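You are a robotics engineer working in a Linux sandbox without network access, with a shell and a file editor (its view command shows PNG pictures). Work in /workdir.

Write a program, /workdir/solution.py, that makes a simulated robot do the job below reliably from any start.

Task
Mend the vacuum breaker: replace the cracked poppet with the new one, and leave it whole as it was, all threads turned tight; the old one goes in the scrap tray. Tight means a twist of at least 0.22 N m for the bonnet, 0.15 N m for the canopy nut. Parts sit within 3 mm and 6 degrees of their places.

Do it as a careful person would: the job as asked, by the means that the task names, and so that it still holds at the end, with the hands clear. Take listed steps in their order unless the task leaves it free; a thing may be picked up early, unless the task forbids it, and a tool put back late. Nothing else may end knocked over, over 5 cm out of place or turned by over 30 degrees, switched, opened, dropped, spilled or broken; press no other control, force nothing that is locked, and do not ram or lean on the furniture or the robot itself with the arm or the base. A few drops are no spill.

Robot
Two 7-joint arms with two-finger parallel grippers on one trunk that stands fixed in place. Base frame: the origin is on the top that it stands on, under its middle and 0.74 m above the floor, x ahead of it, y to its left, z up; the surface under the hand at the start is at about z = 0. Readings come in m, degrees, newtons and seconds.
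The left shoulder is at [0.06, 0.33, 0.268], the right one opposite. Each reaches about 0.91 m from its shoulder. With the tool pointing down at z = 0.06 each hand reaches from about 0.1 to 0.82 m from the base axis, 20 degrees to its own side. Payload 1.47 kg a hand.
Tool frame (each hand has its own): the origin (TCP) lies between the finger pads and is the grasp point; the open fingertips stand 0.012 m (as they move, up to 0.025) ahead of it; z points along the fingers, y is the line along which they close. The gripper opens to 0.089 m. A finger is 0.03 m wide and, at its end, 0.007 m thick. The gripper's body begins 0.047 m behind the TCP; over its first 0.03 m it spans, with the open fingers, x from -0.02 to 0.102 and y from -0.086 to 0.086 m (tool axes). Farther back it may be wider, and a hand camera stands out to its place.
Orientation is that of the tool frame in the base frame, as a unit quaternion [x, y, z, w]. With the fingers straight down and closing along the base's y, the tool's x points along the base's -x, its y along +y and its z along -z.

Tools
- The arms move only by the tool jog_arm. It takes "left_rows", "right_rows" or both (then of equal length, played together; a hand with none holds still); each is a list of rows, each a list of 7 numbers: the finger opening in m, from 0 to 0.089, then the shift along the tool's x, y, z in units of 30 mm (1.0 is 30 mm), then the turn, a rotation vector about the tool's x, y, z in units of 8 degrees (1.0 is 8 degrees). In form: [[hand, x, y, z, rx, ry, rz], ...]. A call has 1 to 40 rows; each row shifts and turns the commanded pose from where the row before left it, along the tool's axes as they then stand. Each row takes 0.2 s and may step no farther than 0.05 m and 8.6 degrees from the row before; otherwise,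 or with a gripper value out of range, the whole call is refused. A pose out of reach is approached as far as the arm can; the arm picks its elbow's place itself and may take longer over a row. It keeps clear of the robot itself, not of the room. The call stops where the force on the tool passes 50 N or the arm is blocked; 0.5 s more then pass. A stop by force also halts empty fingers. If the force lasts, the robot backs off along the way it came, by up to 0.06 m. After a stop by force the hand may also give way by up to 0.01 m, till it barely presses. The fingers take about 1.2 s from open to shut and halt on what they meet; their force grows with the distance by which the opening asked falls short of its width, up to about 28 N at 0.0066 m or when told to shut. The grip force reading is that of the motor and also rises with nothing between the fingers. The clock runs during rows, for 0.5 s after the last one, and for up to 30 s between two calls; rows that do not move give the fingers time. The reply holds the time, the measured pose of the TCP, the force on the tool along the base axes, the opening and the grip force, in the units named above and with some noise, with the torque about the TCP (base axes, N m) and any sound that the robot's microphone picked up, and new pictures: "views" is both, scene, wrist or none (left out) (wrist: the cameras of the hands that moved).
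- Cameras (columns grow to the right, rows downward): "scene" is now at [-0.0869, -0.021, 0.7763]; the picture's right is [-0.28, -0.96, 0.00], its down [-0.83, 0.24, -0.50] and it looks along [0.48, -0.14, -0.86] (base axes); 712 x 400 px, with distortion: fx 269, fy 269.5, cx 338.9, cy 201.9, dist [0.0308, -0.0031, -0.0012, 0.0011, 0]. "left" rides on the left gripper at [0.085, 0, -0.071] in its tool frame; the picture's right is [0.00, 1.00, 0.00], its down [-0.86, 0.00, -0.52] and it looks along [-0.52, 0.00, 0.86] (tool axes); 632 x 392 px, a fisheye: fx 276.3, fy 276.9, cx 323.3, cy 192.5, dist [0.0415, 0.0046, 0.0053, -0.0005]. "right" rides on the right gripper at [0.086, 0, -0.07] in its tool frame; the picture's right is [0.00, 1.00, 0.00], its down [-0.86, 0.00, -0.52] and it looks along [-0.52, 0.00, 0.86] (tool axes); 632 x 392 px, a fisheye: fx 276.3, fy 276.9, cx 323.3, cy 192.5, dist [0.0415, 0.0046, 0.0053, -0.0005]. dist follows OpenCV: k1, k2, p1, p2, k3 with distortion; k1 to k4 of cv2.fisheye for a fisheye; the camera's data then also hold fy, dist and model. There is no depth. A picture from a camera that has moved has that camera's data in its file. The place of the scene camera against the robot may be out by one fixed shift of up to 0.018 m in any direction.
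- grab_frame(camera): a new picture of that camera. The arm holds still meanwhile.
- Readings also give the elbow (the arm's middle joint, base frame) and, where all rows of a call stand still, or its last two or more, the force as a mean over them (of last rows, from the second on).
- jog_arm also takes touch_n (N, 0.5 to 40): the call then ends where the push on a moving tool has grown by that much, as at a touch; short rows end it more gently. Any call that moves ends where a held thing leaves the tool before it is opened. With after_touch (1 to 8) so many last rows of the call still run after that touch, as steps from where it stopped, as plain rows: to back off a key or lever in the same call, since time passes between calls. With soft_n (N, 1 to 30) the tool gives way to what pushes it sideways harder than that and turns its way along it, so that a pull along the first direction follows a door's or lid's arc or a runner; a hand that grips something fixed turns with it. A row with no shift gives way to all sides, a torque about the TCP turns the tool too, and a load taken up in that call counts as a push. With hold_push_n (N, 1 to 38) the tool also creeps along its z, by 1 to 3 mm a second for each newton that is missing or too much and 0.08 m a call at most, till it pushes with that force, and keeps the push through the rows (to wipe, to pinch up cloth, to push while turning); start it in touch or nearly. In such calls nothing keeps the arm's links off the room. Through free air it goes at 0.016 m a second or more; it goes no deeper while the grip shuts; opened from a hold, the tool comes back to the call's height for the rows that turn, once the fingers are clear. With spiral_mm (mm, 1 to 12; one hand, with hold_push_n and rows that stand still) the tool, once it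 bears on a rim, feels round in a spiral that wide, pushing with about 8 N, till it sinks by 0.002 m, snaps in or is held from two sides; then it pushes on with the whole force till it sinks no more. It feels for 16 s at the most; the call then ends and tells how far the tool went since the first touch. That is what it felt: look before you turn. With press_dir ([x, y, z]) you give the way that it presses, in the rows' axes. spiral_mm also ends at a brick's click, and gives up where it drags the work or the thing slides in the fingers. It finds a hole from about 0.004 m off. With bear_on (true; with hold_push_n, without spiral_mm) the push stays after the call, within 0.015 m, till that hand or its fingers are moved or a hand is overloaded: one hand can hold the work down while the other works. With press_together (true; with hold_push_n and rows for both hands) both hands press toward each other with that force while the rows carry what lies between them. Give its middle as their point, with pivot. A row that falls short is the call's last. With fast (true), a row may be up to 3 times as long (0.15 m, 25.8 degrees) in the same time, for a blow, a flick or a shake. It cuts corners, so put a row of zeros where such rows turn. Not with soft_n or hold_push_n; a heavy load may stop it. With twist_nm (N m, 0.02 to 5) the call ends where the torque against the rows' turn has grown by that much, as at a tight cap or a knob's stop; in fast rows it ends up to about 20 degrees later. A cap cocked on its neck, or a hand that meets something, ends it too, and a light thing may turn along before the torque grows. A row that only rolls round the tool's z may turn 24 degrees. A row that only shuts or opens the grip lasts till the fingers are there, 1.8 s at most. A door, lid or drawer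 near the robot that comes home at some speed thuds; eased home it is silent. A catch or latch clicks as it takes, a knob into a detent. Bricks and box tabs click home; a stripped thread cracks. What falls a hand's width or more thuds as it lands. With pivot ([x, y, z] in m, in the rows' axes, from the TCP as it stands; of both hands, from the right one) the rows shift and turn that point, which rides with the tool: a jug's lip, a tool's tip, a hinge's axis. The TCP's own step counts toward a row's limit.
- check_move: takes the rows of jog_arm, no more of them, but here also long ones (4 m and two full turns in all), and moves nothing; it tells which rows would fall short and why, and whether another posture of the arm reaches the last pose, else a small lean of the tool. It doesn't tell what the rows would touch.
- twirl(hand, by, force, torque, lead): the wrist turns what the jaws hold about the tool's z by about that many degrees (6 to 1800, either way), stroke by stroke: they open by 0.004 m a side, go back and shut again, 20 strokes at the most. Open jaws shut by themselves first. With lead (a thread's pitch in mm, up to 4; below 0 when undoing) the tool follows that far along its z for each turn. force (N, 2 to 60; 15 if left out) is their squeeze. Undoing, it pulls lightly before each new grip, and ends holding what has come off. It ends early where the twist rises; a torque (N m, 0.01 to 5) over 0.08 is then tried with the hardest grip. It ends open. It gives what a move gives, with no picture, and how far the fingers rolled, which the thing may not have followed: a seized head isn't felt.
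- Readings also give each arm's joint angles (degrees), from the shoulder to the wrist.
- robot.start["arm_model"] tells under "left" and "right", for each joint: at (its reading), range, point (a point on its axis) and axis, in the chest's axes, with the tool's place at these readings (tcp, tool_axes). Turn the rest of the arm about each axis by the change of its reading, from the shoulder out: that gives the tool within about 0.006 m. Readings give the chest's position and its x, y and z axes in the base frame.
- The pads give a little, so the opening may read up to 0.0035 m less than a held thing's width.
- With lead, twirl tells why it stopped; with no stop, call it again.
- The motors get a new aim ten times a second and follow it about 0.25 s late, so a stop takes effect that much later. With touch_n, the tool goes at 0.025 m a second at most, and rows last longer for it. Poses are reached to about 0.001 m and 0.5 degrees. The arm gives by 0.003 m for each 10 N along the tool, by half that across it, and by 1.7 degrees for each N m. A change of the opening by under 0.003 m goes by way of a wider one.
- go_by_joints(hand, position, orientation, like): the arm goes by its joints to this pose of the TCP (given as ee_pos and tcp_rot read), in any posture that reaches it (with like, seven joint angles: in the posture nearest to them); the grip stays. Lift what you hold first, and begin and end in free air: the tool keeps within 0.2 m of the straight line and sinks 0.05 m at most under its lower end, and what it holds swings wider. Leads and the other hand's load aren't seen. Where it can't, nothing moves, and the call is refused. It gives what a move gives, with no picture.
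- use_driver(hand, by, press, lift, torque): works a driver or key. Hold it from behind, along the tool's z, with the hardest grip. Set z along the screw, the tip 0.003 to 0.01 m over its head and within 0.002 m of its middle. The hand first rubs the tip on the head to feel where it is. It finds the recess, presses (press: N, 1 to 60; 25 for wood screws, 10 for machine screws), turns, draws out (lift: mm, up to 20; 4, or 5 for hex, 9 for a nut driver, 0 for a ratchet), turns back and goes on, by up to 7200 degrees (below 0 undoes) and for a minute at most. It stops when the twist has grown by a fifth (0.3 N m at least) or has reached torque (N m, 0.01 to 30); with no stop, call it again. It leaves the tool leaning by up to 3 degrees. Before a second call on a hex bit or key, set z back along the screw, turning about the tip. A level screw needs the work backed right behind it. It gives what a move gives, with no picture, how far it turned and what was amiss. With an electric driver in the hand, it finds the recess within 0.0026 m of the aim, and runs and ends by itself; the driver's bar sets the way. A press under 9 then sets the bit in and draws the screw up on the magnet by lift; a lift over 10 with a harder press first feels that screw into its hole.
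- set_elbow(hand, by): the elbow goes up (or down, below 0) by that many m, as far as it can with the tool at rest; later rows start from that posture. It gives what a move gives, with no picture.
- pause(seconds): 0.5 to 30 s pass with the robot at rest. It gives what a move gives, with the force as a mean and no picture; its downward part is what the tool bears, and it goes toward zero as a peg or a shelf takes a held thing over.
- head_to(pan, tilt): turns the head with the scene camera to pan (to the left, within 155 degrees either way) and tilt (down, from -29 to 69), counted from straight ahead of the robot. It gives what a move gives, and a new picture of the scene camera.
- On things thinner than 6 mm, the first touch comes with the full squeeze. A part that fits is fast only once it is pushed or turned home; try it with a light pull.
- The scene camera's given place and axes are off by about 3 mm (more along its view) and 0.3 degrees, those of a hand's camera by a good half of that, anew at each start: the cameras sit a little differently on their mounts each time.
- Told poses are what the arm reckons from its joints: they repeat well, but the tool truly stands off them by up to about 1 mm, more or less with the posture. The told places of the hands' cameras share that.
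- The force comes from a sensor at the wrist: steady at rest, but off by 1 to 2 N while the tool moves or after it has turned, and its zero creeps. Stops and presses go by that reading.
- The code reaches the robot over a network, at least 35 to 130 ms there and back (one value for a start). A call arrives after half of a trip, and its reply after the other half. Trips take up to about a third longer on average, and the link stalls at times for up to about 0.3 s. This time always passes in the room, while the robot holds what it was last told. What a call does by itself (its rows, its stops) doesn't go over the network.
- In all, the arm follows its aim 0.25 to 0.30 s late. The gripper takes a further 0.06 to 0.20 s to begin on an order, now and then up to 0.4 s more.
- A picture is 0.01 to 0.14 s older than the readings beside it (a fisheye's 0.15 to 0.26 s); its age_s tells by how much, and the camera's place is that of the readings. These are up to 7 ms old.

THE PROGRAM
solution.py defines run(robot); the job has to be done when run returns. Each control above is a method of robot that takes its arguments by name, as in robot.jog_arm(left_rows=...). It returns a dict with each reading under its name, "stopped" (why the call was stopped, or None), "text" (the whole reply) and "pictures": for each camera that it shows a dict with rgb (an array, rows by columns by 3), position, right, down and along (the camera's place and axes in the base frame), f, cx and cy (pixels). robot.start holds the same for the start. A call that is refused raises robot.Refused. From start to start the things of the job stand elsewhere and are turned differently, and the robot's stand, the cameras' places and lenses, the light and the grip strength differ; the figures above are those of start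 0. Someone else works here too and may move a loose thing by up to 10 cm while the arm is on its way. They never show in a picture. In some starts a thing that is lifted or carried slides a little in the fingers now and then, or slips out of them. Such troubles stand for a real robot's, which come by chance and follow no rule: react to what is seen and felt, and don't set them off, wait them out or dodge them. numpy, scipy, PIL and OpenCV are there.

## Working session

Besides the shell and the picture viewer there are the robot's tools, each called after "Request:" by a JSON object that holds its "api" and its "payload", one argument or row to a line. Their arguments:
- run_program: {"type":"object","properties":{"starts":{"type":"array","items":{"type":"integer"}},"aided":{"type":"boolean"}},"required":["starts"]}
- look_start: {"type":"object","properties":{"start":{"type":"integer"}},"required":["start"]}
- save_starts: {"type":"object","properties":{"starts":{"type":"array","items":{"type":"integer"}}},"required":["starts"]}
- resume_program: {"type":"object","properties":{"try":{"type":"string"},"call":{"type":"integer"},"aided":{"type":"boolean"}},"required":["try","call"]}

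Start 0 reads:
time_s: 0.0
left_ee_pos: [0.3196, -0.0256, 0.3959]
left_tcp_rot: [-0.001, 1.0, 0.0, 0.0]
left_force: [0.0, 0.0, 0.0]
left_torque: [0.0, 0.0, 0.0]
left_opening: 0.0889
left_gripper_force: 0.1
left_joint angles: [43.5, -6.0, 9.6, 95.9, 1.0, 90.1, -126.9]
left_elbow: [0.069, 0.3091, 0.5651]
right_ee_pos: [0.3525, -0.4334, 0.4489]
right_tcp_rot: [0.0, 1.0, 0.0, 0.001]
right_force: [0.0, 0.0, 0.0]
right_torque: [0.0, 0.0, 0.0]
right_opening: 0.0889
right_gripper_force: 0.2
right_joint angles: [-58.6, -31.2, 24.1, 105.4, 12.6, 103.2, 145.3]
right_elbow: [0.0211, -0.2241, 0.5429]
chest position: [0.0, 0.0002, 0.268]
chest axes: [[1.0, 0.0, 0.0], [0.0, 1.0, 0.0], [0.0, 0.0, 1.0]]
head pan, tilt: [-16.0, 59.8]
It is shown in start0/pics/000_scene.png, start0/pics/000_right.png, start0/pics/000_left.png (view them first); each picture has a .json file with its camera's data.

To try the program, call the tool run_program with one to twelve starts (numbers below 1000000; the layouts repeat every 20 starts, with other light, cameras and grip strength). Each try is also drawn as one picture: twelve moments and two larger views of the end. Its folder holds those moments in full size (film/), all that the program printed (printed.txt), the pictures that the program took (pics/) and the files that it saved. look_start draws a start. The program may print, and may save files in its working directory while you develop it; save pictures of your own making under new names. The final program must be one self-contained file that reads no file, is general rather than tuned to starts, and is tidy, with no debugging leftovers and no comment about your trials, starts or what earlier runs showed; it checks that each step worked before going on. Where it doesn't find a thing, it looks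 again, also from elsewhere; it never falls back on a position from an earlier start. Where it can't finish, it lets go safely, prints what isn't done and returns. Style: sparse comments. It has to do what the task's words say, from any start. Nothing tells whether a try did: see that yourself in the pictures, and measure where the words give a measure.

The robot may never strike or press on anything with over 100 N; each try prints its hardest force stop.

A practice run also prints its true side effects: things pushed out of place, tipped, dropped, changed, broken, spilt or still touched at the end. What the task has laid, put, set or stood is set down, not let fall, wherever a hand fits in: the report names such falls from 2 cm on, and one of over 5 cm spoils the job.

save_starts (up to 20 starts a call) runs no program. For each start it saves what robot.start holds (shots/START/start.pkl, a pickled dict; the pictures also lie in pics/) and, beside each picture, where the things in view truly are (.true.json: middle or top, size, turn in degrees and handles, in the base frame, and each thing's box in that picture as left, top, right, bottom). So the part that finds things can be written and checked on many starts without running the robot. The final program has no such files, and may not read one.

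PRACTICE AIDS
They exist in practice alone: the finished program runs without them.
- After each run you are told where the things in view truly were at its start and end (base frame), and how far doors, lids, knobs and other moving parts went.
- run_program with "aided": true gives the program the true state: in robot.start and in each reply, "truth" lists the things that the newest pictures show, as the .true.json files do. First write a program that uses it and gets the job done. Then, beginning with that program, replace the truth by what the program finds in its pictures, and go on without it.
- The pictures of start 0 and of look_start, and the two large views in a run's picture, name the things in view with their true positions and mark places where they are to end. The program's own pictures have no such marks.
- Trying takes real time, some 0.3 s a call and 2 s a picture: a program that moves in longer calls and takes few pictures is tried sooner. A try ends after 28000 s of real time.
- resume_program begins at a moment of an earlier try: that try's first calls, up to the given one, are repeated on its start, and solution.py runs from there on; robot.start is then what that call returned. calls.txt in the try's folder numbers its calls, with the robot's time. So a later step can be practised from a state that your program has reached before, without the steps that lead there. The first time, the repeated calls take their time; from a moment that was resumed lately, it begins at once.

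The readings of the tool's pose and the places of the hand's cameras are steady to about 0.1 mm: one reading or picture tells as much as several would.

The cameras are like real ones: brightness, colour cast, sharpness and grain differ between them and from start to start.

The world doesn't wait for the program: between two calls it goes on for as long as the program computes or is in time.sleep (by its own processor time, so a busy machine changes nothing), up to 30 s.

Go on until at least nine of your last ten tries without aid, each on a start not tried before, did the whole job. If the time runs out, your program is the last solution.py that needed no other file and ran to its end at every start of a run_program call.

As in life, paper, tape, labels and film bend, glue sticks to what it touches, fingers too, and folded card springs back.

```bash
cd /workdir; ls -laR . | head -50; cat start0/pics/*.json; nproc; free -g; python3 --version
```

```text
.:
total 16
drwxr-xr-x  4 agent agent 4096 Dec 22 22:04 .
drwxr-xr-x 22 root  root  4096 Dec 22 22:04 ..
drwxr-xr-x  2 agent agent 4096 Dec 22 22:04 pics
drwxr-xr-x  3 agent agent 4096 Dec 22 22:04 start0

./pics:
total 8
drwxr-xr-x 2 agent agent 4096 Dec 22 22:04 .
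drwxr-xr-x 4 agent agent 4096 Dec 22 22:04 ..

./start0:
total 12
drwxr-xr-x 3 agent agent 4096 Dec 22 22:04 .
drwxr-xr-x 4 agent agent 4096 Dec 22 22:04 ..
drwxr-xr-x 2 agent agent 4096 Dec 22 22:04 pics

./start0/pics:
total 1204
drwxr-xr-x 2 agent agent   4096 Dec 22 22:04 .
drwxr-xr-x 3 agent agent   4096 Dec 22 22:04 ..
-rw-r--r-- 1 agent agent    271 Jan  1  1970 000_left.json
-rw-r--r-- 1 agent agent 398010 Jan  1  1970 000_left.png
-rw-r--r-- 1 agent agent    272 Jan  1  1970 000_right.json
-rw-r--r-- 1 agent agent 358059 Jan  1  1970 000_right.png
-rw-r--r-- 1 agent agent    277 Jan  1  1970 000_scene.json
-rw-r--r-- 1 agent agent 449397 Jan  1  1970 000_scene.png
{"position": [0.2346, -0.0246, 0.4656], "right": [-0.0017, 1.0, -0.001], "down": [0.8557, 0.002, 0.5174], "along": [0.5174, 0.0001, -0.8557], "f": 276.3, "cx": 323.3, "cy": 192.5, "fy": 276.9, "dist": [0.0415, 0.0046, 0.0053, -0.0005], "model": "fisheye", "age_s": 0.234}{"position": [0.2674, -0.4327, 0.5183], "right": [0.001, 1.0, -0.0006], "down": [0.8553, -0.0005, 0.5183], "along": [0.5183, -0.001, -0.8553], "f": 276.3, "cx": 323.3, "cy": 192.5, "fy": 276.9, "dist": [0.0415, 0.0046, 0.0053, -0.0005], "model": "fisheye", "age_s": 0.218}{"position": [-0.0869, -0.021, 0.7763], "right": [-0.2753, -0.9614, 0.0], "down": [-0.8306, 0.2378, -0.5035], "along": [0.4841, -0.1386, -0.864], "f": 269.0, "cx": 338.9, "cy": 201.9, "fy": 269.5, "dist": [0.0308, -0.0031, -0.0012, 0.0011, 0], "model": "radial", "age_s": 0.09}2
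               total        used        free      shared  buff/cache   available
Mem:               3           0           3           0           0           3
Swap:              0           0           0
Python 3.13.15
```

View /workdir/start0/pics/000_scene.png

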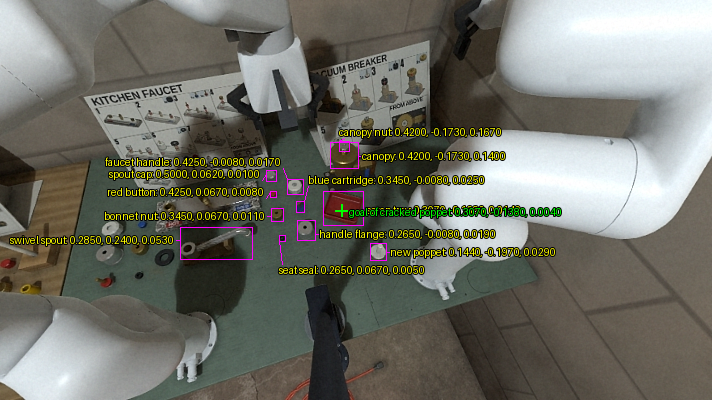

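View /workdir/start0/pics/000_right.png

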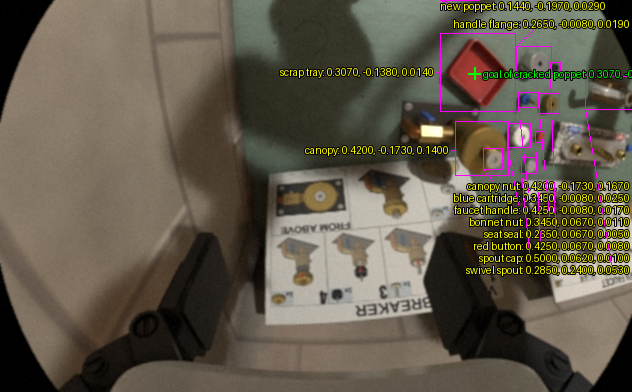

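View /workdir/start0/pics/000_left.png

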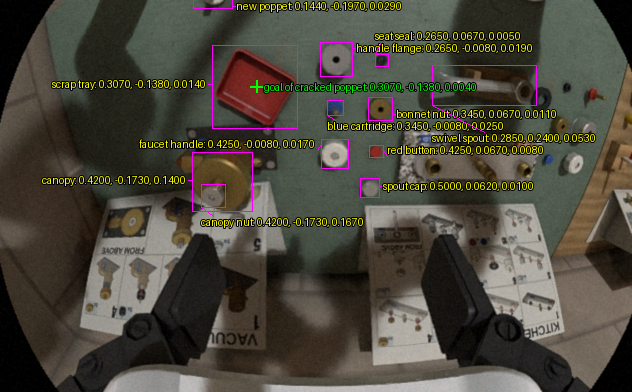

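Request:
{"api": "save_starts", "payload": {
  "starts": [0,1,2,3,4,5,6,7,8,9,10,11,12,13,14,15,16,17,18,19]
}}

```text
shots/0: start.pkl, pics/000_scene.true.json, pics/000_right.true.json, pics/000_left.true.json
shots/1: start.pkl, pics/000_scene.true.json, pics/000_right.true.json, pics/000_left.true.json
shots/2: start.pkl, pics/000_scene.true.json, pics/000_right.true.json, pics/000_left.true.json
shots/3: start.pkl, pics/000_scene.true.json, pics/000_right.true.json, pics/000_left.true.json
shots/4: start.pkl, pics/000_scene.true.json, pics/000_right.true.json, pics/000_left.true.json
shots/5: start.pkl, pics/000_scene.true.json, pics/000_right.true.json, pics/000_left.true.json
shots/6: start.pkl, pics/000_scene.true.json, pics/000_right.true.json, pics/000_left.true.json
shots/7: start.pkl, pics/000_scene.true.json, pics/000_right.true.json, pics/000_left.true.json
shots/8: start.pkl, pics/000_scene.true.json, pics/000_right.true.json, pics/000_left.true.json
shots/9: start.pkl, pics/000_scene.true.json, pics/000_right.true.json, pics/000_left.true.json
shots/10: start.pkl, pics/000_scene.true.json, pics/000_right.true.json, pics/000_left.true.json
shots/11: start.pkl, pics/000_scene.true.json, pics/000_right.true.json, pics/000_left.true.json
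shots/12: start.pkl, pics/000_scene.true.json, pics/000_right.true.json, pics/000_left.true.json
shots/13: start.pkl, pics/000_scene.true.json, pics/000_right.true.json, pics/000_left.true.json
shots/14: start.pkl, pics/000_scene.true.json, pics/000_right.true.json, pics/000_left.true.json
shots/15: start.pkl, pics/000_scene.true.json, pics/000_right.true.json, pics/000_left.true.json
shots/16: start.pkl, pics/000_scene.true.json, pics/000_right.true.json, pics/000_left.true.json
shots/17: start.pkl, pics/000_scene.true.json, pics/000_right.true.json, pics/000_left.true.json
shots/18: start.pkl, pics/000_scene.true.json, pics/000_right.true.json, pics/000_left.true.json
shots/19: start.pkl, pics/000_scene.true.json, pics/000_right.true.json, pics/000_left.true.json
```

Request:
{"api": "look_start", "payload": {
  "start": 1
}}

```text
time_s: 0.0
left_ee_pos: [0.4566, 0.0768, 0.3923]
left_tcp_rot: [0.0, 1.0, 0.0, 0.0]
left_force: [0.0, 0.0, 0.0]
left_torque: [0.0, 0.0, 0.0]
left_opening: 0.0889
left_gripper_force: 0.2
left_joint angles: [27.4, -0.1, 5.2, 90.0, 0.0, 90.1, -147.4]
left_elbow: [0.104, 0.3018, 0.561]
right_ee_pos: [0.3186, -0.2276, 0.3768]
right_tcp_rot: [0.0, 1.0, 0.0, 0.0]
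right_force: [0.0, 0.0, 0.0]
right_torque: [0.0, 0.0, 0.0]
right_opening: 0.0889
right_gripper_force: 0.2
right_joint angles: [16.6, -37.6, 3.2, 125.2, 2.0, 92.4, -160.9]
right_elbow: [-0.0728, -0.3661, 0.5317]
chest position: [-0.0002, 0.0, 0.268]
chest axes: [[1.0, -0.0002, 0.0], [0.0002, 1.0, 0.0], [0.0, 0.0, 1.0]]
head pan, tilt: [-8.4, 59.4]
pictures: runs/002_start1/pics/000_scene.png, runs/002_start1/pics/000_right.png, runs/002_start1/pics/000_left.png
```

```bash
cd /workdir; ls shots/0 shots/0/pics; cat shots/0/pics/000_scene.true.json; python3 -c "
import pickle
s=pickle.load(open('shots/0/start.pkl','rb'))
for k,v in s.items():
    if k=='pictures':
        for c,p in v.items(): print(c,{a:(b if a!='rgb' else b.shape) for a,b in p.items()})
    else: print(k,v)
"
```

```text
shots/0:
pics
start.pkl

shots/0/pics:
000_left.json
000_left.png
000_left.true.json
000_right.json
000_right.png
000_right.true.json
000_scene.json
000_scene.png
000_scene.true.json
{"time_s": 0.0, "things": [{"name": "new poppet", "centre": [0.144, -0.197, 0.029], "size": [0.045, 0.045, 0.058], "yaw": 83.0, "tilt": 0, "foot_top_z": [0.0, 0.058], "box": [370, 243, 386, 260]}, {"name": "canopy", "centre": [0.42, -0.173, 0.14], "size": [0.084, 0.084, 0.038], "yaw": -90.0, "tilt": 0, "foot_top_z": [0.121, 0.159], "box": [330, 142, 358, 168]}, {"name": "canopy nut", "centre": [0.42, -0.173, 0.167], "size": [0.03, 0.03, 0.015], "yaw": -90.0, "tilt": 0, "foot_top_z": [0.159, 0.174], "box": [339, 141, 349, 151]}, {"name": "scrap", "top": [0.307, -0.138, 0.004], "size": [0.104, 0.084], "yaw": 58.0}, {"name": "handle flange", "centre": [0.265, -0.008, 0.019], "size": [0.051, 0.051, 0.038], "yaw": -90.0, "tilt": 0, "foot_top_z": [0.0, 0.038], "box": [297, 220, 315, 240]}, {"name": "blue cartridge",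 "centre": [0.345, -0.008, 0.025], "size": [0.025, 0.025, 0.05], "yaw": -90.0, "tilt": 0, "foot_top_z": [0.0, 0.05], "box": [296, 201, 304, 212]}, {"name": "faucet handle", "centre": [0.425, -0.008, 0.017], "size": [0.047, 0.047, 0.034], "yaw": -90.0, "tilt": 0, "foot_top_z": [0.0, 0.034], "box": [287, 179, 303, 194]}, {"name": "bonnet nut", "centre": [0.345, 0.067, 0.011], "size": [0.036, 0.036, 0.022], "yaw": -90.0, "tilt": 0, "foot_top_z": [0.0, 0.022], "box": [271, 208, 283, 221]}, {"name": "scrap tray", "centre": [0.307, -0.138, 0.014], "size": [0.11, 0.09, 0.028], "yaw": 58.0, "tilt": 0, "foot_top_z": [0.0, 0.028], "box": [323, 191, 363, 225]}, {"name": "seat seal", "centre": [0.265, 0.067, 0.005], "size": [0.018, 0.018, 0.009], "yaw": -90.0, "tilt": 0, "foot_top_z": [0.0, 0.009], "box": [279, 235, 285, 241]}, {"name": "red button", "centre": [0.425, 0.067, 0.008], "size": [0.021, 0.021, 0.015], "yaw": -90.0, "tilt": 0, "foot_top_z": [0.0, 0.015], "box": [270, 191, 276, 197]}, {"name": "spout cap", "centre": [0.5, 0.062, 0.01], "size": [0.034, 0.034, 0.02], "yaw": -90.0, "tilt": 0, "foot_top_z": [0.0, 0.02], "box": [266, 170, 276, 181]}, {"name": "swivel spout", "centre": [0.285, 0.24, 0.053], "size": [0.04, 0.194, 0.074], "yaw": 0.0, "tilt": 0, "foot_top_z": [0.016, 0.09], "box": [180, 227, 252, 259]}]}stopped None
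text time_s: 0.0
left_ee_pos: [0.3196, -0.0256, 0.3959]
left_tcp_rot: [-0.001, 1.0, 0.0, 0.0]
left_force: [0.0, 0.0, 0.0]
left_torque: [0.0, 0.0, 0.0]
left_opening: 0.0889
left_gripper_force: 0.1
left_joint angles: [43.5, -6.0, 9.6, 95.9, 1.0, 90.1, -126.9]
left_elbow: [0.069, 0.3091, 0.5651]
right_ee_pos: [0.3525, -0.4334, 0.4489]
right_tcp_rot: [0.0, 1.0, 0.0, 0.001]
right_force: [0.0, 0.0, 0.0]
right_torque: [0.0, 0.0, 0.0]
right_opening: 0.0889
right_gripper_force: 0.2
right_joint angles: [-58.6, -31.2, 24.1, 105.4, 12.6, 103.2, 145.3]
right_elbow: [0.0211, -0.2241, 0.5429]
chest position: [0.0, 0.0002, 0.268]
chest axes: [[1.0, 0.0, 0.0], [0.0, 1.0, 0.0], [0.0, 0.0, 1.0]]
head pan, tilt: [-16.0, 59.8]
time_s 0.0
left_ee_pos [0.3196, -0.0256, 0.3959]
left_tcp_rot [-0.001, 1.0, 0.0, 0.0]
left_force [0.0, 0.0, 0.0]
left_torque [0.0, 0.0, 0.0]
left_opening 0.0889
left_gripper_force 0.1
left_joint angles [43.5, -6.0, 9.6, 95.9, 1.0, 90.1, -126.9]
left_elbow [0.069, 0.3091, 0.5651]
right_ee_pos [0.3525, -0.4334, 0.4489]
right_tcp_rot [0.0, 1.0, 0.0, 0.001]
right_force [0.0, 0.0, 0.0]
right_torque [0.0, 0.0, 0.0]
right_opening 0.0889
right_gripper_force 0.2
right_joint angles [-58.6, -31.2, 24.1, 105.4, 12.6, 103.2, 145.3]
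right_elbow [0.0211, -0.2241, 0.5429]
chest position [0.0, 0.0002, 0.268]
chest axes [[1.0, 0.0, 0.0], [0.0, 1.0, 0.0], [0.0, 0.0, 1.0]]
head pan, tilt [-16.0, 59.8]
scene {'position': array([-0.0869, -0.021 ,  0.7763]), 'right': array([-0.2753, -0.9614,  0.    ]), 'down': array([-0.8306,  0.2378, -0.5035]), 'along': array([ 0.4841, -0.1386, -0.864 ]), 'f': 269.0, 'cx': 338.9, 'cy': 201.9, 'fy': 269.5, 'dist': array([ 0.0308, -0.0031, -0.0012,  0.0011,  0.    ]), 'model': 'radial', 'age_s': 0.09, 'rgb': (400, 712, 3)}
right {'position': array([ 0.2674, -0.4327,  0.5183]), 'right': array([ 1.e-03,  1.e+00, -6.e-04]), 'down': array([ 8.553e-01, -5.000e-04,  5.183e-01]), 'along': array([ 0.5183, -0.001 , -0.8553]), 'f': 276.3, 'cx': 323.3, 'cy': 192.5, 'fy': 276.9, 'dist': array([ 0.0415,  0.0046,  0.0053, -0.0005]), 'model': 'fisheye', 'age_s': 0.218, 'rgb': (392, 632, 3)}
left {'position': array([ 0.2346, -0.0246,  0.4656]), 'right': array([-0.0017,  1.    , -0.001 ]), 'down': array([0.8557, 0.002 , 0.5174]), 'along': array([ 5.174e-01,  1.000e-04, -8.557e-01]), 'f': 276.3, 'cx': 323.3, 'cy': 192.5, 'fy': 276.9, 'dist': array([ 0.0415,  0.0046,  0.0053, -0.0005]), 'model': 'fisheye', 'age_s': 0.234, 'rgb': (392, 632, 3)}
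arm_model {'left': {'at': [43.48, -6.02, 9.57, 95.86, 1.02, 90.07, -126.87], 'range': [[-175.0, 175.0], [-116.0, 118.0], [-175.0, 175.0], [-3.0, 181.0], [-175.0, 175.0], [-95.0, 178.0], [-175.0, 175.0]], 'point': [[0.06, 0.33, 0.0], [0.06, 0.33, 0.0], [0.0377, 0.3511, 0.2914], [0.0691, 0.3094, 0.2968], [0.274, 0.0351, 0.3748], [0.274, 0.0351, 0.3748], [0.3197, -0.0256, 0.2778]], 'axis': [[0.0, 0.0, -1.0], [0.6881, 0.7256, 0.0], [0.0761, -0.0721, -0.9945], [0.7986, 0.6017, 0.0174], [-0.6017, 0.7987, -0.0013], [0.7987, 0.6017, -0.0003], [0.0002, 0.0002, 1.0]], 'slides': [False, False, False, False, False, False, False], 'tcp': [0.3197, -0.0257, 0.128], 'tool_axes': [[-1.0, -0.0022, 0.0002], [-0.0022, 1.0, -0.0002], [-0.0002, -0.0002, -1.0]]}, 'right': {'at': [-58.6, -31.23, 24.12, 105.37, 12.61, 103.24, 145.32], 'range': [[-175.0, 175.0], [-116.0, 118.0], [-175.0, 175.0], [-3.0, 181.0], [-175.0, 175.0], [-95.0, 178.0], [-175.0, 175.0]], 'point': [[0.06, -0.33, 0.0], [0.06, -0.33, 0.0], [-0.0192, -0.2003, 0.2506], [0.0205, -0.2241, 0.2754], [0.2898, -0.3902, 0.4277], [0.2898, -0.3902, 0.4277], [0.3524, -0.4335, 0.3307]], 'axis': [[0.0, 0.0, 1.0], [0.8535, 0.5211, 0.0], [-0.2702, 0.4425, 0.8551], [0.5969, 0.7738, -0.2119], [0.8, -0.5543, 0.2296], [0.5694, 0.8221, 0.0007], [0.0009, 0.0002, -1.0]], 'slides': [False, False, False, False, False, False, False], 'tcp': [0.3525, -0.4334, 0.1809], 'tool_axes': [[-1.0, 0.0004, -0.0009], [0.0004, 1.0, 0.0002], [0.0009, 0.0002, -1.0]]}}
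```

View /workdir/runs/002_start1/pics/000_scene.png

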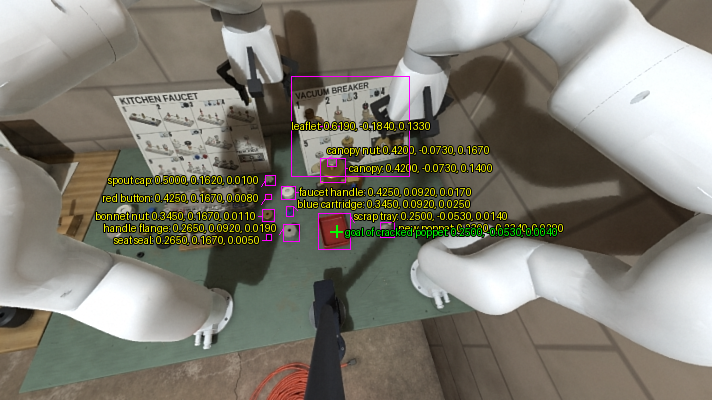

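View /workdir/shots/1/pics/000_right.png

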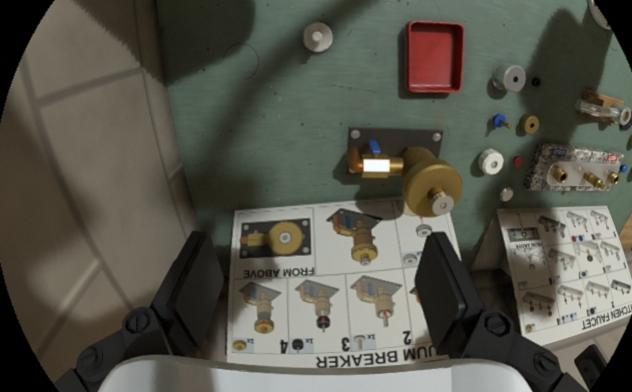

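```bash
cd /workdir; cat > tab.py <<'E'
import json,pickle,glob
for s in range(20):
    T={}
    for c in ['scene','left','right']:
        for t in json.load(open(f'shots/{s}/pics/000_{c}.true.json'))['things']:
            T[t['name']]=t
    st=pickle.load(open(f'shots/{s}/start.pkl','rb'))
    print('==',s,st['left_ee_pos'],st['right_ee_pos'],st['head pan, tilt'],st['chest position'],st['pictures']['scene']['position'])
    for n,t in T.items():
        print('   ',n,t.get('centre',t.get('top')),t['size'],t['yaw'],t.get('tilt'),{k:v for k,v in t.items() if k not in('name','centre','top','size','yaw','tilt','box','foot_top_z')} or '')
E
python3 tab.py > tab.txt; grep -E "==|poppet|canopy |tray|leaflet" tab.txt | grep -v "canopy nut"; cut -c5- tab.txt | grep -v '^[0-9 ]*\[' | sed 's/ \[.*//' | sort | uniq -c
python3 -c "
from PIL import Image
for k in range(2):
    W=Image.new('RGB',(712*3,400*4))
    for i in range(10):
        W.paste(Image.open(f'shots/{k*10+i}/pics/000_scene.png'),((i%3)*712,(i//3)*400))
    W.save(f'm{k}.png')
"
```

```text
== 0 [0.3196, -0.0256, 0.3959] [0.3525, -0.4334, 0.4489] [-16.0, 59.8] [0.0, 0.0002, 0.268] [-0.0869 -0.021   0.7763]
    new poppet [0.144, -0.197, 0.029] [0.045, 0.045, 0.058] 83.0 0 
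    canopy [0.42, -0.173, 0.14] [0.084, 0.084, 0.038] -90.0 0 
    scrap tray [0.307, -0.138, 0.014] [0.11, 0.09, 0.028] 58.0 0 
== 1 [0.4566, 0.0768, 0.3923] [0.3186, -0.2276, 0.3768] [-8.4, 59.4] [-0.0002, 0.0, 0.268] [-0.0844 -0.0111  0.7767]
    new poppet [0.23, -0.234, 0.029] [0.045, 0.045, 0.058] -163.0 0 
    canopy [0.42, -0.073, 0.14] [0.084, 0.084, 0.038] -90.0 0 
    scrap tray [0.25, -0.053, 0.014] [0.11, 0.09, 0.028] -175.0 0 
    leaflet [0.619, -0.184, 0.133] [0.42, 0.193, 0.265] -84.0 0 
== 2 [0.3841, 0.0768, 0.4021] [0.3636, -0.2863, 0.4161] [-17.7, 61.4] [-0.0002, 0.0001, 0.2678] [-0.0897 -0.0223  0.7742]
    new poppet [0.206, -0.2, 0.029] [0.045, 0.045, 0.058] 27.0 0 
    canopy [0.37, -0.073, 0.14] [0.084, 0.084, 0.038] -90.0 0 
    leaflet [0.572, -0.248, 0.133] [0.42, 0.193, 0.265] -86.0 0 
    scrap tray [0.23, -0.023, 0.014] [0.11, 0.09, 0.028] -90.0 0 
== 3 [0.3894, 0.0441, 0.3287] [0.4375, -0.3226, 0.3702] [-21.2, 62.8] [0.0, 0.0001, 0.2681] [-0.0933 -0.0258  0.7724]
    new poppet [0.203, -0.125, 0.029] [0.045, 0.045, 0.058] -178.0 0 
    canopy [0.37, -0.073, 0.14] [0.084, 0.084, 0.038] -90.0 0 
    leaflet [0.591, 0.367, 0.133] [0.42, 0.193, 0.265] -90.0 0 
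    scrap tray [0.255, -0.014, 0.014] [0.11, 0.09, 0.028] 70.0 0 
== 4 [0.3838, 0.0781, 0.3712] [0.3286, -0.213, 0.3682] [-16.9, 63.2] [-0.0002, 0.0, 0.2678] [-0.092  -0.0207  0.7719]
    new poppet [0.438, -0.078, 0.029] [0.045, 0.045, 0.058] -21.0 0 
    canopy [0.37, -0.073, 0.14] [0.084, 0.084, 0.038] -90.0 0 
    leaflet [0.591, -0.263, 0.133] [0.42, 0.193, 0.265] -87.0 0 
    scrap tray [0.216, -0.042, 0.014] [0.11, 0.09, 0.028] 151.0 0 
== 5 [0.4622, 0.0136, 0.3871] [0.3568, -0.2957, 0.4169] [-7.2, 63.6] [-0.0001, -0.0002, 0.2679] [-0.0902 -0.0088  0.7713]
    new poppet [0.157, -0.196, 0.029] [0.045, 0.045, 0.058] -112.0 0 
    canopy [0.32, -0.073, 0.14] [0.084, 0.084, 0.038] -90.0 0 
    leaflet [0.526, -0.227, 0.133] [0.42, 0.193, 0.265] -91.0 0 
== 6 [0.3188, 0.0295, 0.394] [0.3741, -0.3258, 0.3537] [-23.2, 62.3] [-0.0, -0.0001, 0.268] [-0.0934 -0.0284  0.7731]
    new poppet [0.198, -0.185, 0.029] [0.045, 0.045, 0.058] -113.0 0 
    canopy [0.37, -0.073, 0.14] [0.084, 0.084, 0.038] -90.0 0 
    leaflet [0.577, -0.251, 0.133] [0.42, 0.193, 0.265] -88.0 0 
    scrap tray [0.242, -0.029, 0.014] [0.11, 0.09, 0.028] -80.0 0 
== 7 [0.3913, -0.0023, 0.3934] [0.4116, -0.3993, 0.4323] [-46.9, 64.9] [-0.0001, -0.0001, 0.268] [-0.1132 -0.05    0.7699]
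    new poppet [0.245, -0.295, 0.029] [0.045, 0.045, 0.058] -170.0 0 
    canopy [0.42, -0.173, 0.14] [0.084, 0.084, 0.038] -90.0 0 
    scrap tray [0.28, -0.123, 0.014] [0.11, 0.09, 0.028] -90.0 0 
    leaflet [0.638, -0.274, 0.133] [0.42, 0.193, 0.265] -92.0 0 
== 8 [0.3168, -0.0477, 0.38] [0.3562, -0.4318, 0.4363] [-50.2, 56.2] [0.0002, -0.0, 0.268] [-0.1082 -0.0622  0.7812]
    new poppet [0.17, -0.28, 0.029] [0.045, 0.045, 0.058] -40.0 0 
    canopy [0.37, -0.173, 0.14] [0.084, 0.084, 0.038] -90.0 0 
    scrap tray [0.23, -0.123, 0.014] [0.11, 0.09, 0.028] -90.0 0 
== 9 [0.3798, 0.0957, 0.4503] [0.3344, -0.2038, 0.4548] [-18.0, 63.3] [0.0001, 0.0001, 0.2681] [-0.0927 -0.0218  0.7717]
    new poppet [0.377, 0.017, 0.029] [0.045, 0.045, 0.058] 30.0 0 
    canopy [0.37, -0.073, 0.14] [0.084, 0.084, 0.038] -90.0 0 
    leaflet [0.569, -0.261, 0.133] [0.42, 0.193, 0.265] -88.0 0 
== 10 [0.3877, -0.0538, 0.328] [0.3785, -0.4365, 0.381] [-17.8, 57.1] [0.0002, 0.0001, 0.2678] [-0.0842 -0.0243  0.7799]
    new poppet [0.28, -0.236, 0.029] [0.045, 0.045, 0.058] -118.0 0 
    canopy [0.42, -0.173, 0.14] [0.084, 0.084, 0.038] -90.0 0 
    scrap tray [0.28, -0.123, 0.014] [0.11, 0.09, 0.028] -90.0 0 
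    leaflet [0.59, -0.231, 0.133] [0.42, 0.193, 0.265] -89.0 0 
== 11 [0.316, 0.0514, 0.3987] [0.3854, -0.3704, 0.4192] [-16.3, 62.7] [-0.0, 0.0, 0.2678] [-0.0911 -0.0201  0.7724]
    new poppet [0.287, -0.21, 0.029] [0.045, 0.045, 0.058] -85.0 0 
    canopy [0.37, -0.073, 0.14] [0.084, 0.084, 0.038] -90.0 0 
    leaflet [0.564, -0.179, 0.133] [0.42, 0.193, 0.265] -100.0 0 
    scrap tray [0.191, -0.06, 0.014] [0.11, 0.09, 0.028] 125.0 0 
== 12 [0.389, 0.0451, 0.3279] [0.4537, -0.364, 0.381] [-2.4, 61.6] [0.0, -0.0001, 0.268] [-0.0867 -0.0031  0.7738]
    new poppet [0.2, -0.19, 0.029] [0.045, 0.045, 0.058] 147.0 0 
    canopy [0.37, -0.073, 0.14] [0.084, 0.084, 0.038] -90.0 0 
    leaflet [0.591, 0.367, 0.133] [0.42, 0.193, 0.265] -90.0 0 
    scrap tray [0.23, -0.023, 0.014] [0.11, 0.09, 0.028] -90.0 0 
== 13 [0.3908, 0.0161, 0.3982] [0.3638, -0.34, 0.4121] [-19.9, 62.9] [-0.0, -0.0001, 0.2678] [-0.0929 -0.0244  0.7722]
    new poppet [0.284, -0.131, 0.029] [0.045, 0.045, 0.058] -47.0 0 
    canopy [0.37, -0.073, 0.14] [0.084, 0.084, 0.038] -90.0 0 
    leaflet [0.538, -0.178, 0.133] [0.42, 0.193, 0.265] -87.0 0 
== 14 [0.3876, 0.0515, 0.3275] [0.4301, -0.373, 0.404] [1.1, 58.8] [0.0, -0.0, 0.2682] [-0.0828  0.0014  0.7775]
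    new poppet [0.321, -0.194, 0.029] [0.045, 0.045, 0.058] 117.0 0 
    canopy [0.42, -0.073, 0.14] [0.084, 0.084, 0.038] -90.0 0 
    scrap tray [0.28, -0.023, 0.014] [0.11, 0.09, 0.028] -90.0 0 
    leaflet [0.616, -0.182, 0.133] [0.42, 0.193, 0.265] -82.0 0 
== 15 [0.3798, 0.0977, 0.4444] [0.4183, -0.377, 0.458] [0.2, 61.6] [-0.0, 0.0, 0.268] [-8.660e-02  2.000e-04  7.739e-01]
    new poppet [0.253, -0.17, 0.029] [0.045, 0.045, 0.058] 135.0 0 
    canopy [0.37, -0.073, 0.14] [0.084, 0.084, 0.038] -90.0 0 
    leaflet [0.558, -0.231, 0.133] [0.42, 0.193, 0.265] -89.0 0 
== 16 [0.4573, 0.0692, 0.4476] [0.3276, -0.2148, 0.381] [-28.9, 65.4] [-0.0, 0.0001, 0.2679] [-0.1008 -0.0327  0.7691]
    new poppet [0.128, -0.204, 0.029] [0.045, 0.045, 0.058] -99.0 0 
    canopy [0.37, -0.073, 0.14] [0.084, 0.084, 0.038] -90.0 0 
    leaflet [0.563, -0.132, 0.133] [0.42, 0.193, 0.265] -86.0 0 
    scrap tray [0.23, -0.023, 0.014] [0.11, 0.09, 0.028] -90.0 0 
== 17 [0.3192, 0.0258, 0.382] [0.3224, -0.2207, 0.4497] [-23.5, 60.2] [0.0, -0.0002, 0.268] [-0.0909 -0.0301  0.7758]
    new poppet [0.254, -0.185, 0.029] [0.045, 0.045, 0.058] -119.0 0 
    canopy [0.37, -0.073, 0.14] [0.084, 0.084, 0.038] -90.0 0 
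    scrap tray [0.227, -0.042, 0.014] [0.11, 0.09, 0.028] 100.0 0 
    leaflet [0.532, -0.239, 0.133] [0.42, 0.193, 0.265] -89.0 0 
== 18 [0.3906, 0.028, 0.3284] [0.3253, -0.2174, 0.3714] [-9.1, 57.9] [-0.0001, 0.0001, 0.2679] [-0.0824 -0.0125  0.7788]
    new poppet [0.418, -0.259, 0.029] [0.045, 0.045, 0.058] -91.0 0 
    canopy [0.42, -0.073, 0.14] [0.084, 0.084, 0.038] -90.0 0 
    scrap tray [0.28, -0.023, 0.014] [0.11, 0.09, 0.028] -90.0 0 
    leaflet [0.612, -0.176, 0.133] [0.42, 0.193, 0.265] -96.0 0 
== 19 [0.387, 0.0589, 0.3283] [0.3593, -0.2914, 0.3828] [-18.8, 59.4] [-0.0001, 0.0001, 0.268] [-0.0875 -0.0247  0.7768]
    new poppet [0.215, -0.247, 0.029] [0.045, 0.045, 0.058] -132.0 0 
    canopy [0.37, -0.073, 0.14] [0.084, 0.084, 0.038] -90.0 0 
    leaflet [0.591, 0.367, 0.133] [0.42, 0.193, 0.265] -90.0 0 
    scrap tray [0.251, -0.097, 0.014] [0.11, 0.09, 0.028] -36.0 0 
     19 blue cartridge
      9 bonnet
     17 bonnet nut
     20 canopy
     20 canopy nut
     20 faucet handle
     16 handle flange
     18 leaflet
     20 new poppet
     19 red button
     20 scrap
     16 scrap tray
     15 seat seal
     19 spout cap
     10 swivel spout
```

View /workdir/m0.png

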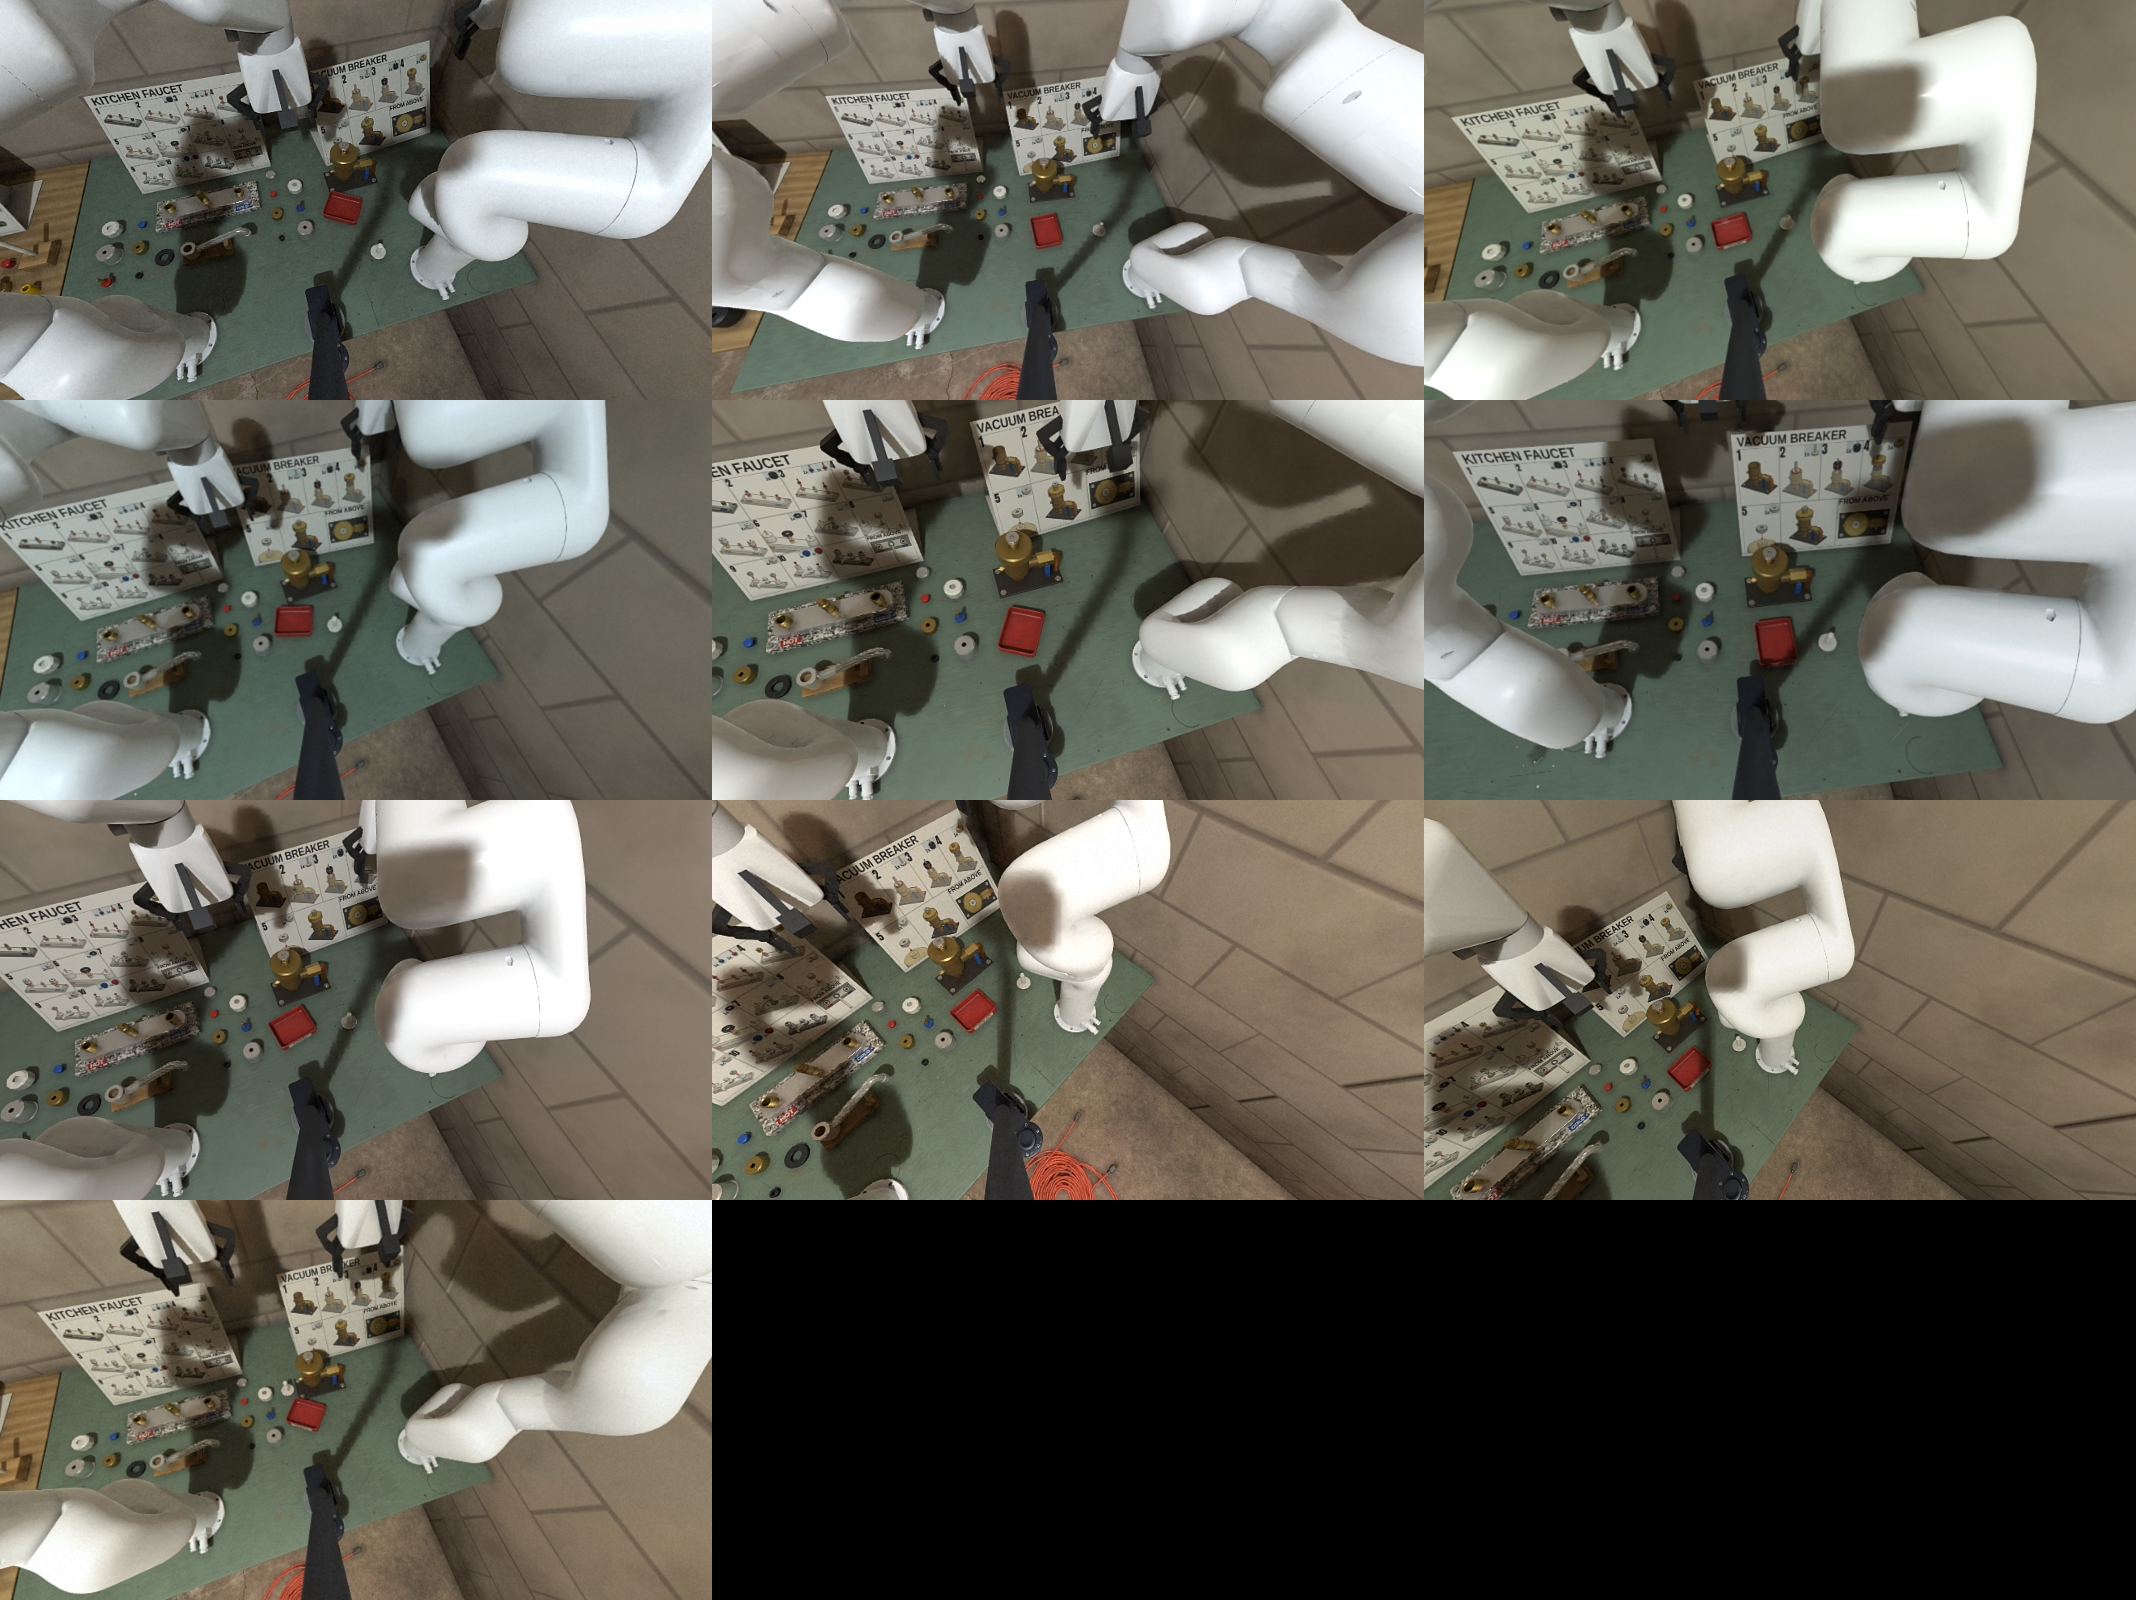

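```bash
cd /workdir; grep -E "^    bonnet \[" tab.txt | head -3; cat > lib.py <<'E'
import numpy as np, cv2, json, pickle
from scipy.spatial.transform import Rotation as Rot
from PIL import Image

def down(yaw, pitch=0.0):
    """Tool pointing down; yaw 0: camera on the -x side. pitch>0 leans the fingers forward (away from camera side)."""
    return Rot.from_euler('z', yaw, degrees=True) * Rot.from_euler('y', 180 - pitch, degrees=True)

class Arm:
    def __init__(s, robot, hand, shared):
        s.robot, s.hand, s.sh = robot, hand, shared
        s.grip = 0.089 if shared['r'][hand+'_opening']>0.088 else shared['r'][hand+'_opening']
    @property
    def r(s): return s.sh['r']
    @property
    def p(s): return np.array(s.r[s.hand + '_ee_pos'], float)
    @property
    def R(s): return Rot.from_quat(s.r[s.hand + '_tcp_rot'])
    @property
    def opening(s): return s.r[s.hand + '_opening']
    def jog(s, rows, **kw):
        r = s.robot.jog_arm(**{s.hand + '_rows': [[float(x) for x in q] for q in rows]}, **kw)
        s.sh['r'] = r
        return r
    def rows(s, p, R=None, step=0.04, ang=8.0):
        p0, R0 = s.p, s.R
        R = R0 if R is None else R
        rv = (R0.inv() * R).as_rotvec()
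        d = np.asarray(p, float) - p0
        n = int(max(1, np.ceil(np.linalg.norm(d) / step), np.ceil(np.degrees(np.linalg.norm(rv)) / ang)))
        out = []
        for i in range(n):
            Ri = R0 * Rot.from_rotvec(rv * i / n)
            out.append([s.grip, *(Ri.inv().apply(d / n) / 0.03), *(np.degrees(rv) / n / 8)])
        return out
    def move(s, p, R=None, step=0.04, ang=8.0, **kw):
        rows = s.rows(p, R, step, ang)
        for i in range(0, len(rows), 40):
            r = s.jog(rows[i:i + 40], **kw)
            if r['stopped']:
                print('STOP', r['stopped']); break
        return r
    def set_grip(s, w, n=1):
        s.grip = w
        return s.jog([[w, 0, 0, 0, 0, 0, 0]] * n)
    def show(s, tag=''):
        r = s.r; h = s.hand
        e=(s.R*down(0).inv()).as_euler('xyz',degrees=True)
        print(tag, 't', r['time_s'], 'p', r[h + '_ee_pos'], 'e', e.round(1), 'F', r[h + '_force'], 'T', r[h + '_torque'], 'o', r[h + '_opening'], 'gf', r[h + '_gripper_force'], 'q', r[h + '_joint angles'], r['stopped'])
    def snap(s, name):
        s.sh['r']=s.robot.pause(seconds=0.5)
        r = s.robot.grab_frame(camera=s.hand)
        pic = r['pictures'][s.hand]
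        Image.fromarray(pic['rgb']).save(name + '.png')
        pickle.dump({'pic':pic,'truth':r.get('truth'),'r':{k:v for k,v in s.r.items() if k!='pictures'}}, open(name + '.pkl', 'wb'))
        return r
E
cat > ex1.py <<'E'
def run(robot):
    sh={'r':robot.start}
    A=Arm(robot,'right',sh); L=Arm(robot,'left',sh)
    print(robot.start['truth'])
    L.move([0.3,0.3,0.4]); L.show()
    A.move([0.50,-0.184,0.29],down(0,15)); A.show(); print(A.r['text']); r=A.snap('leaf1'); print(r['text'])
    A.move([0.52,-0.24,0.17],down(0,25)); A.show(); A.snap('leaf2')
    A.move([0.50,-0.184,0.29],down(0,15))
    A.move([0.42,-0.073,0.25],down(0)); A.show(); A.snap('top1')
    A.move([0.42,-0.073,0.20],down(0)); A.show(); A.snap('top2')
    A.move([0.33,-0.073,0.20],down(0,0))
    A.move([0.33,-0.073,0.09],down(0,30)); A.show(); A.snap('side1')
    A.move([0.33,-0.073,0.20],down(0,0))
    A.move([0.23,-0.234,0.10],down(0,0)); A.show(); A.snap('pop1')
    A.move([0.23,-0.2,0.15],down(-90,0)); A.show()
    A.move([0.23,-0.17,0.04],down(-90,30)); A.show(); A.snap('pop2')
    A.move([0.23,-0.17,0.3],down(0,0)); A.show()
E
cat lib.py ex1.py > solution.py
```

```text
    bonnet [0.42, -0.073, 0.139] [0.056, 0.056, 0.068] -90.0 0 
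    bonnet [0.37, -0.073, 0.139] [0.056, 0.056, 0.068] -90.0 0 
    bonnet [0.37, -0.073, 0.139] [0.056, 0.056, 0.068] -90.0 0 
```

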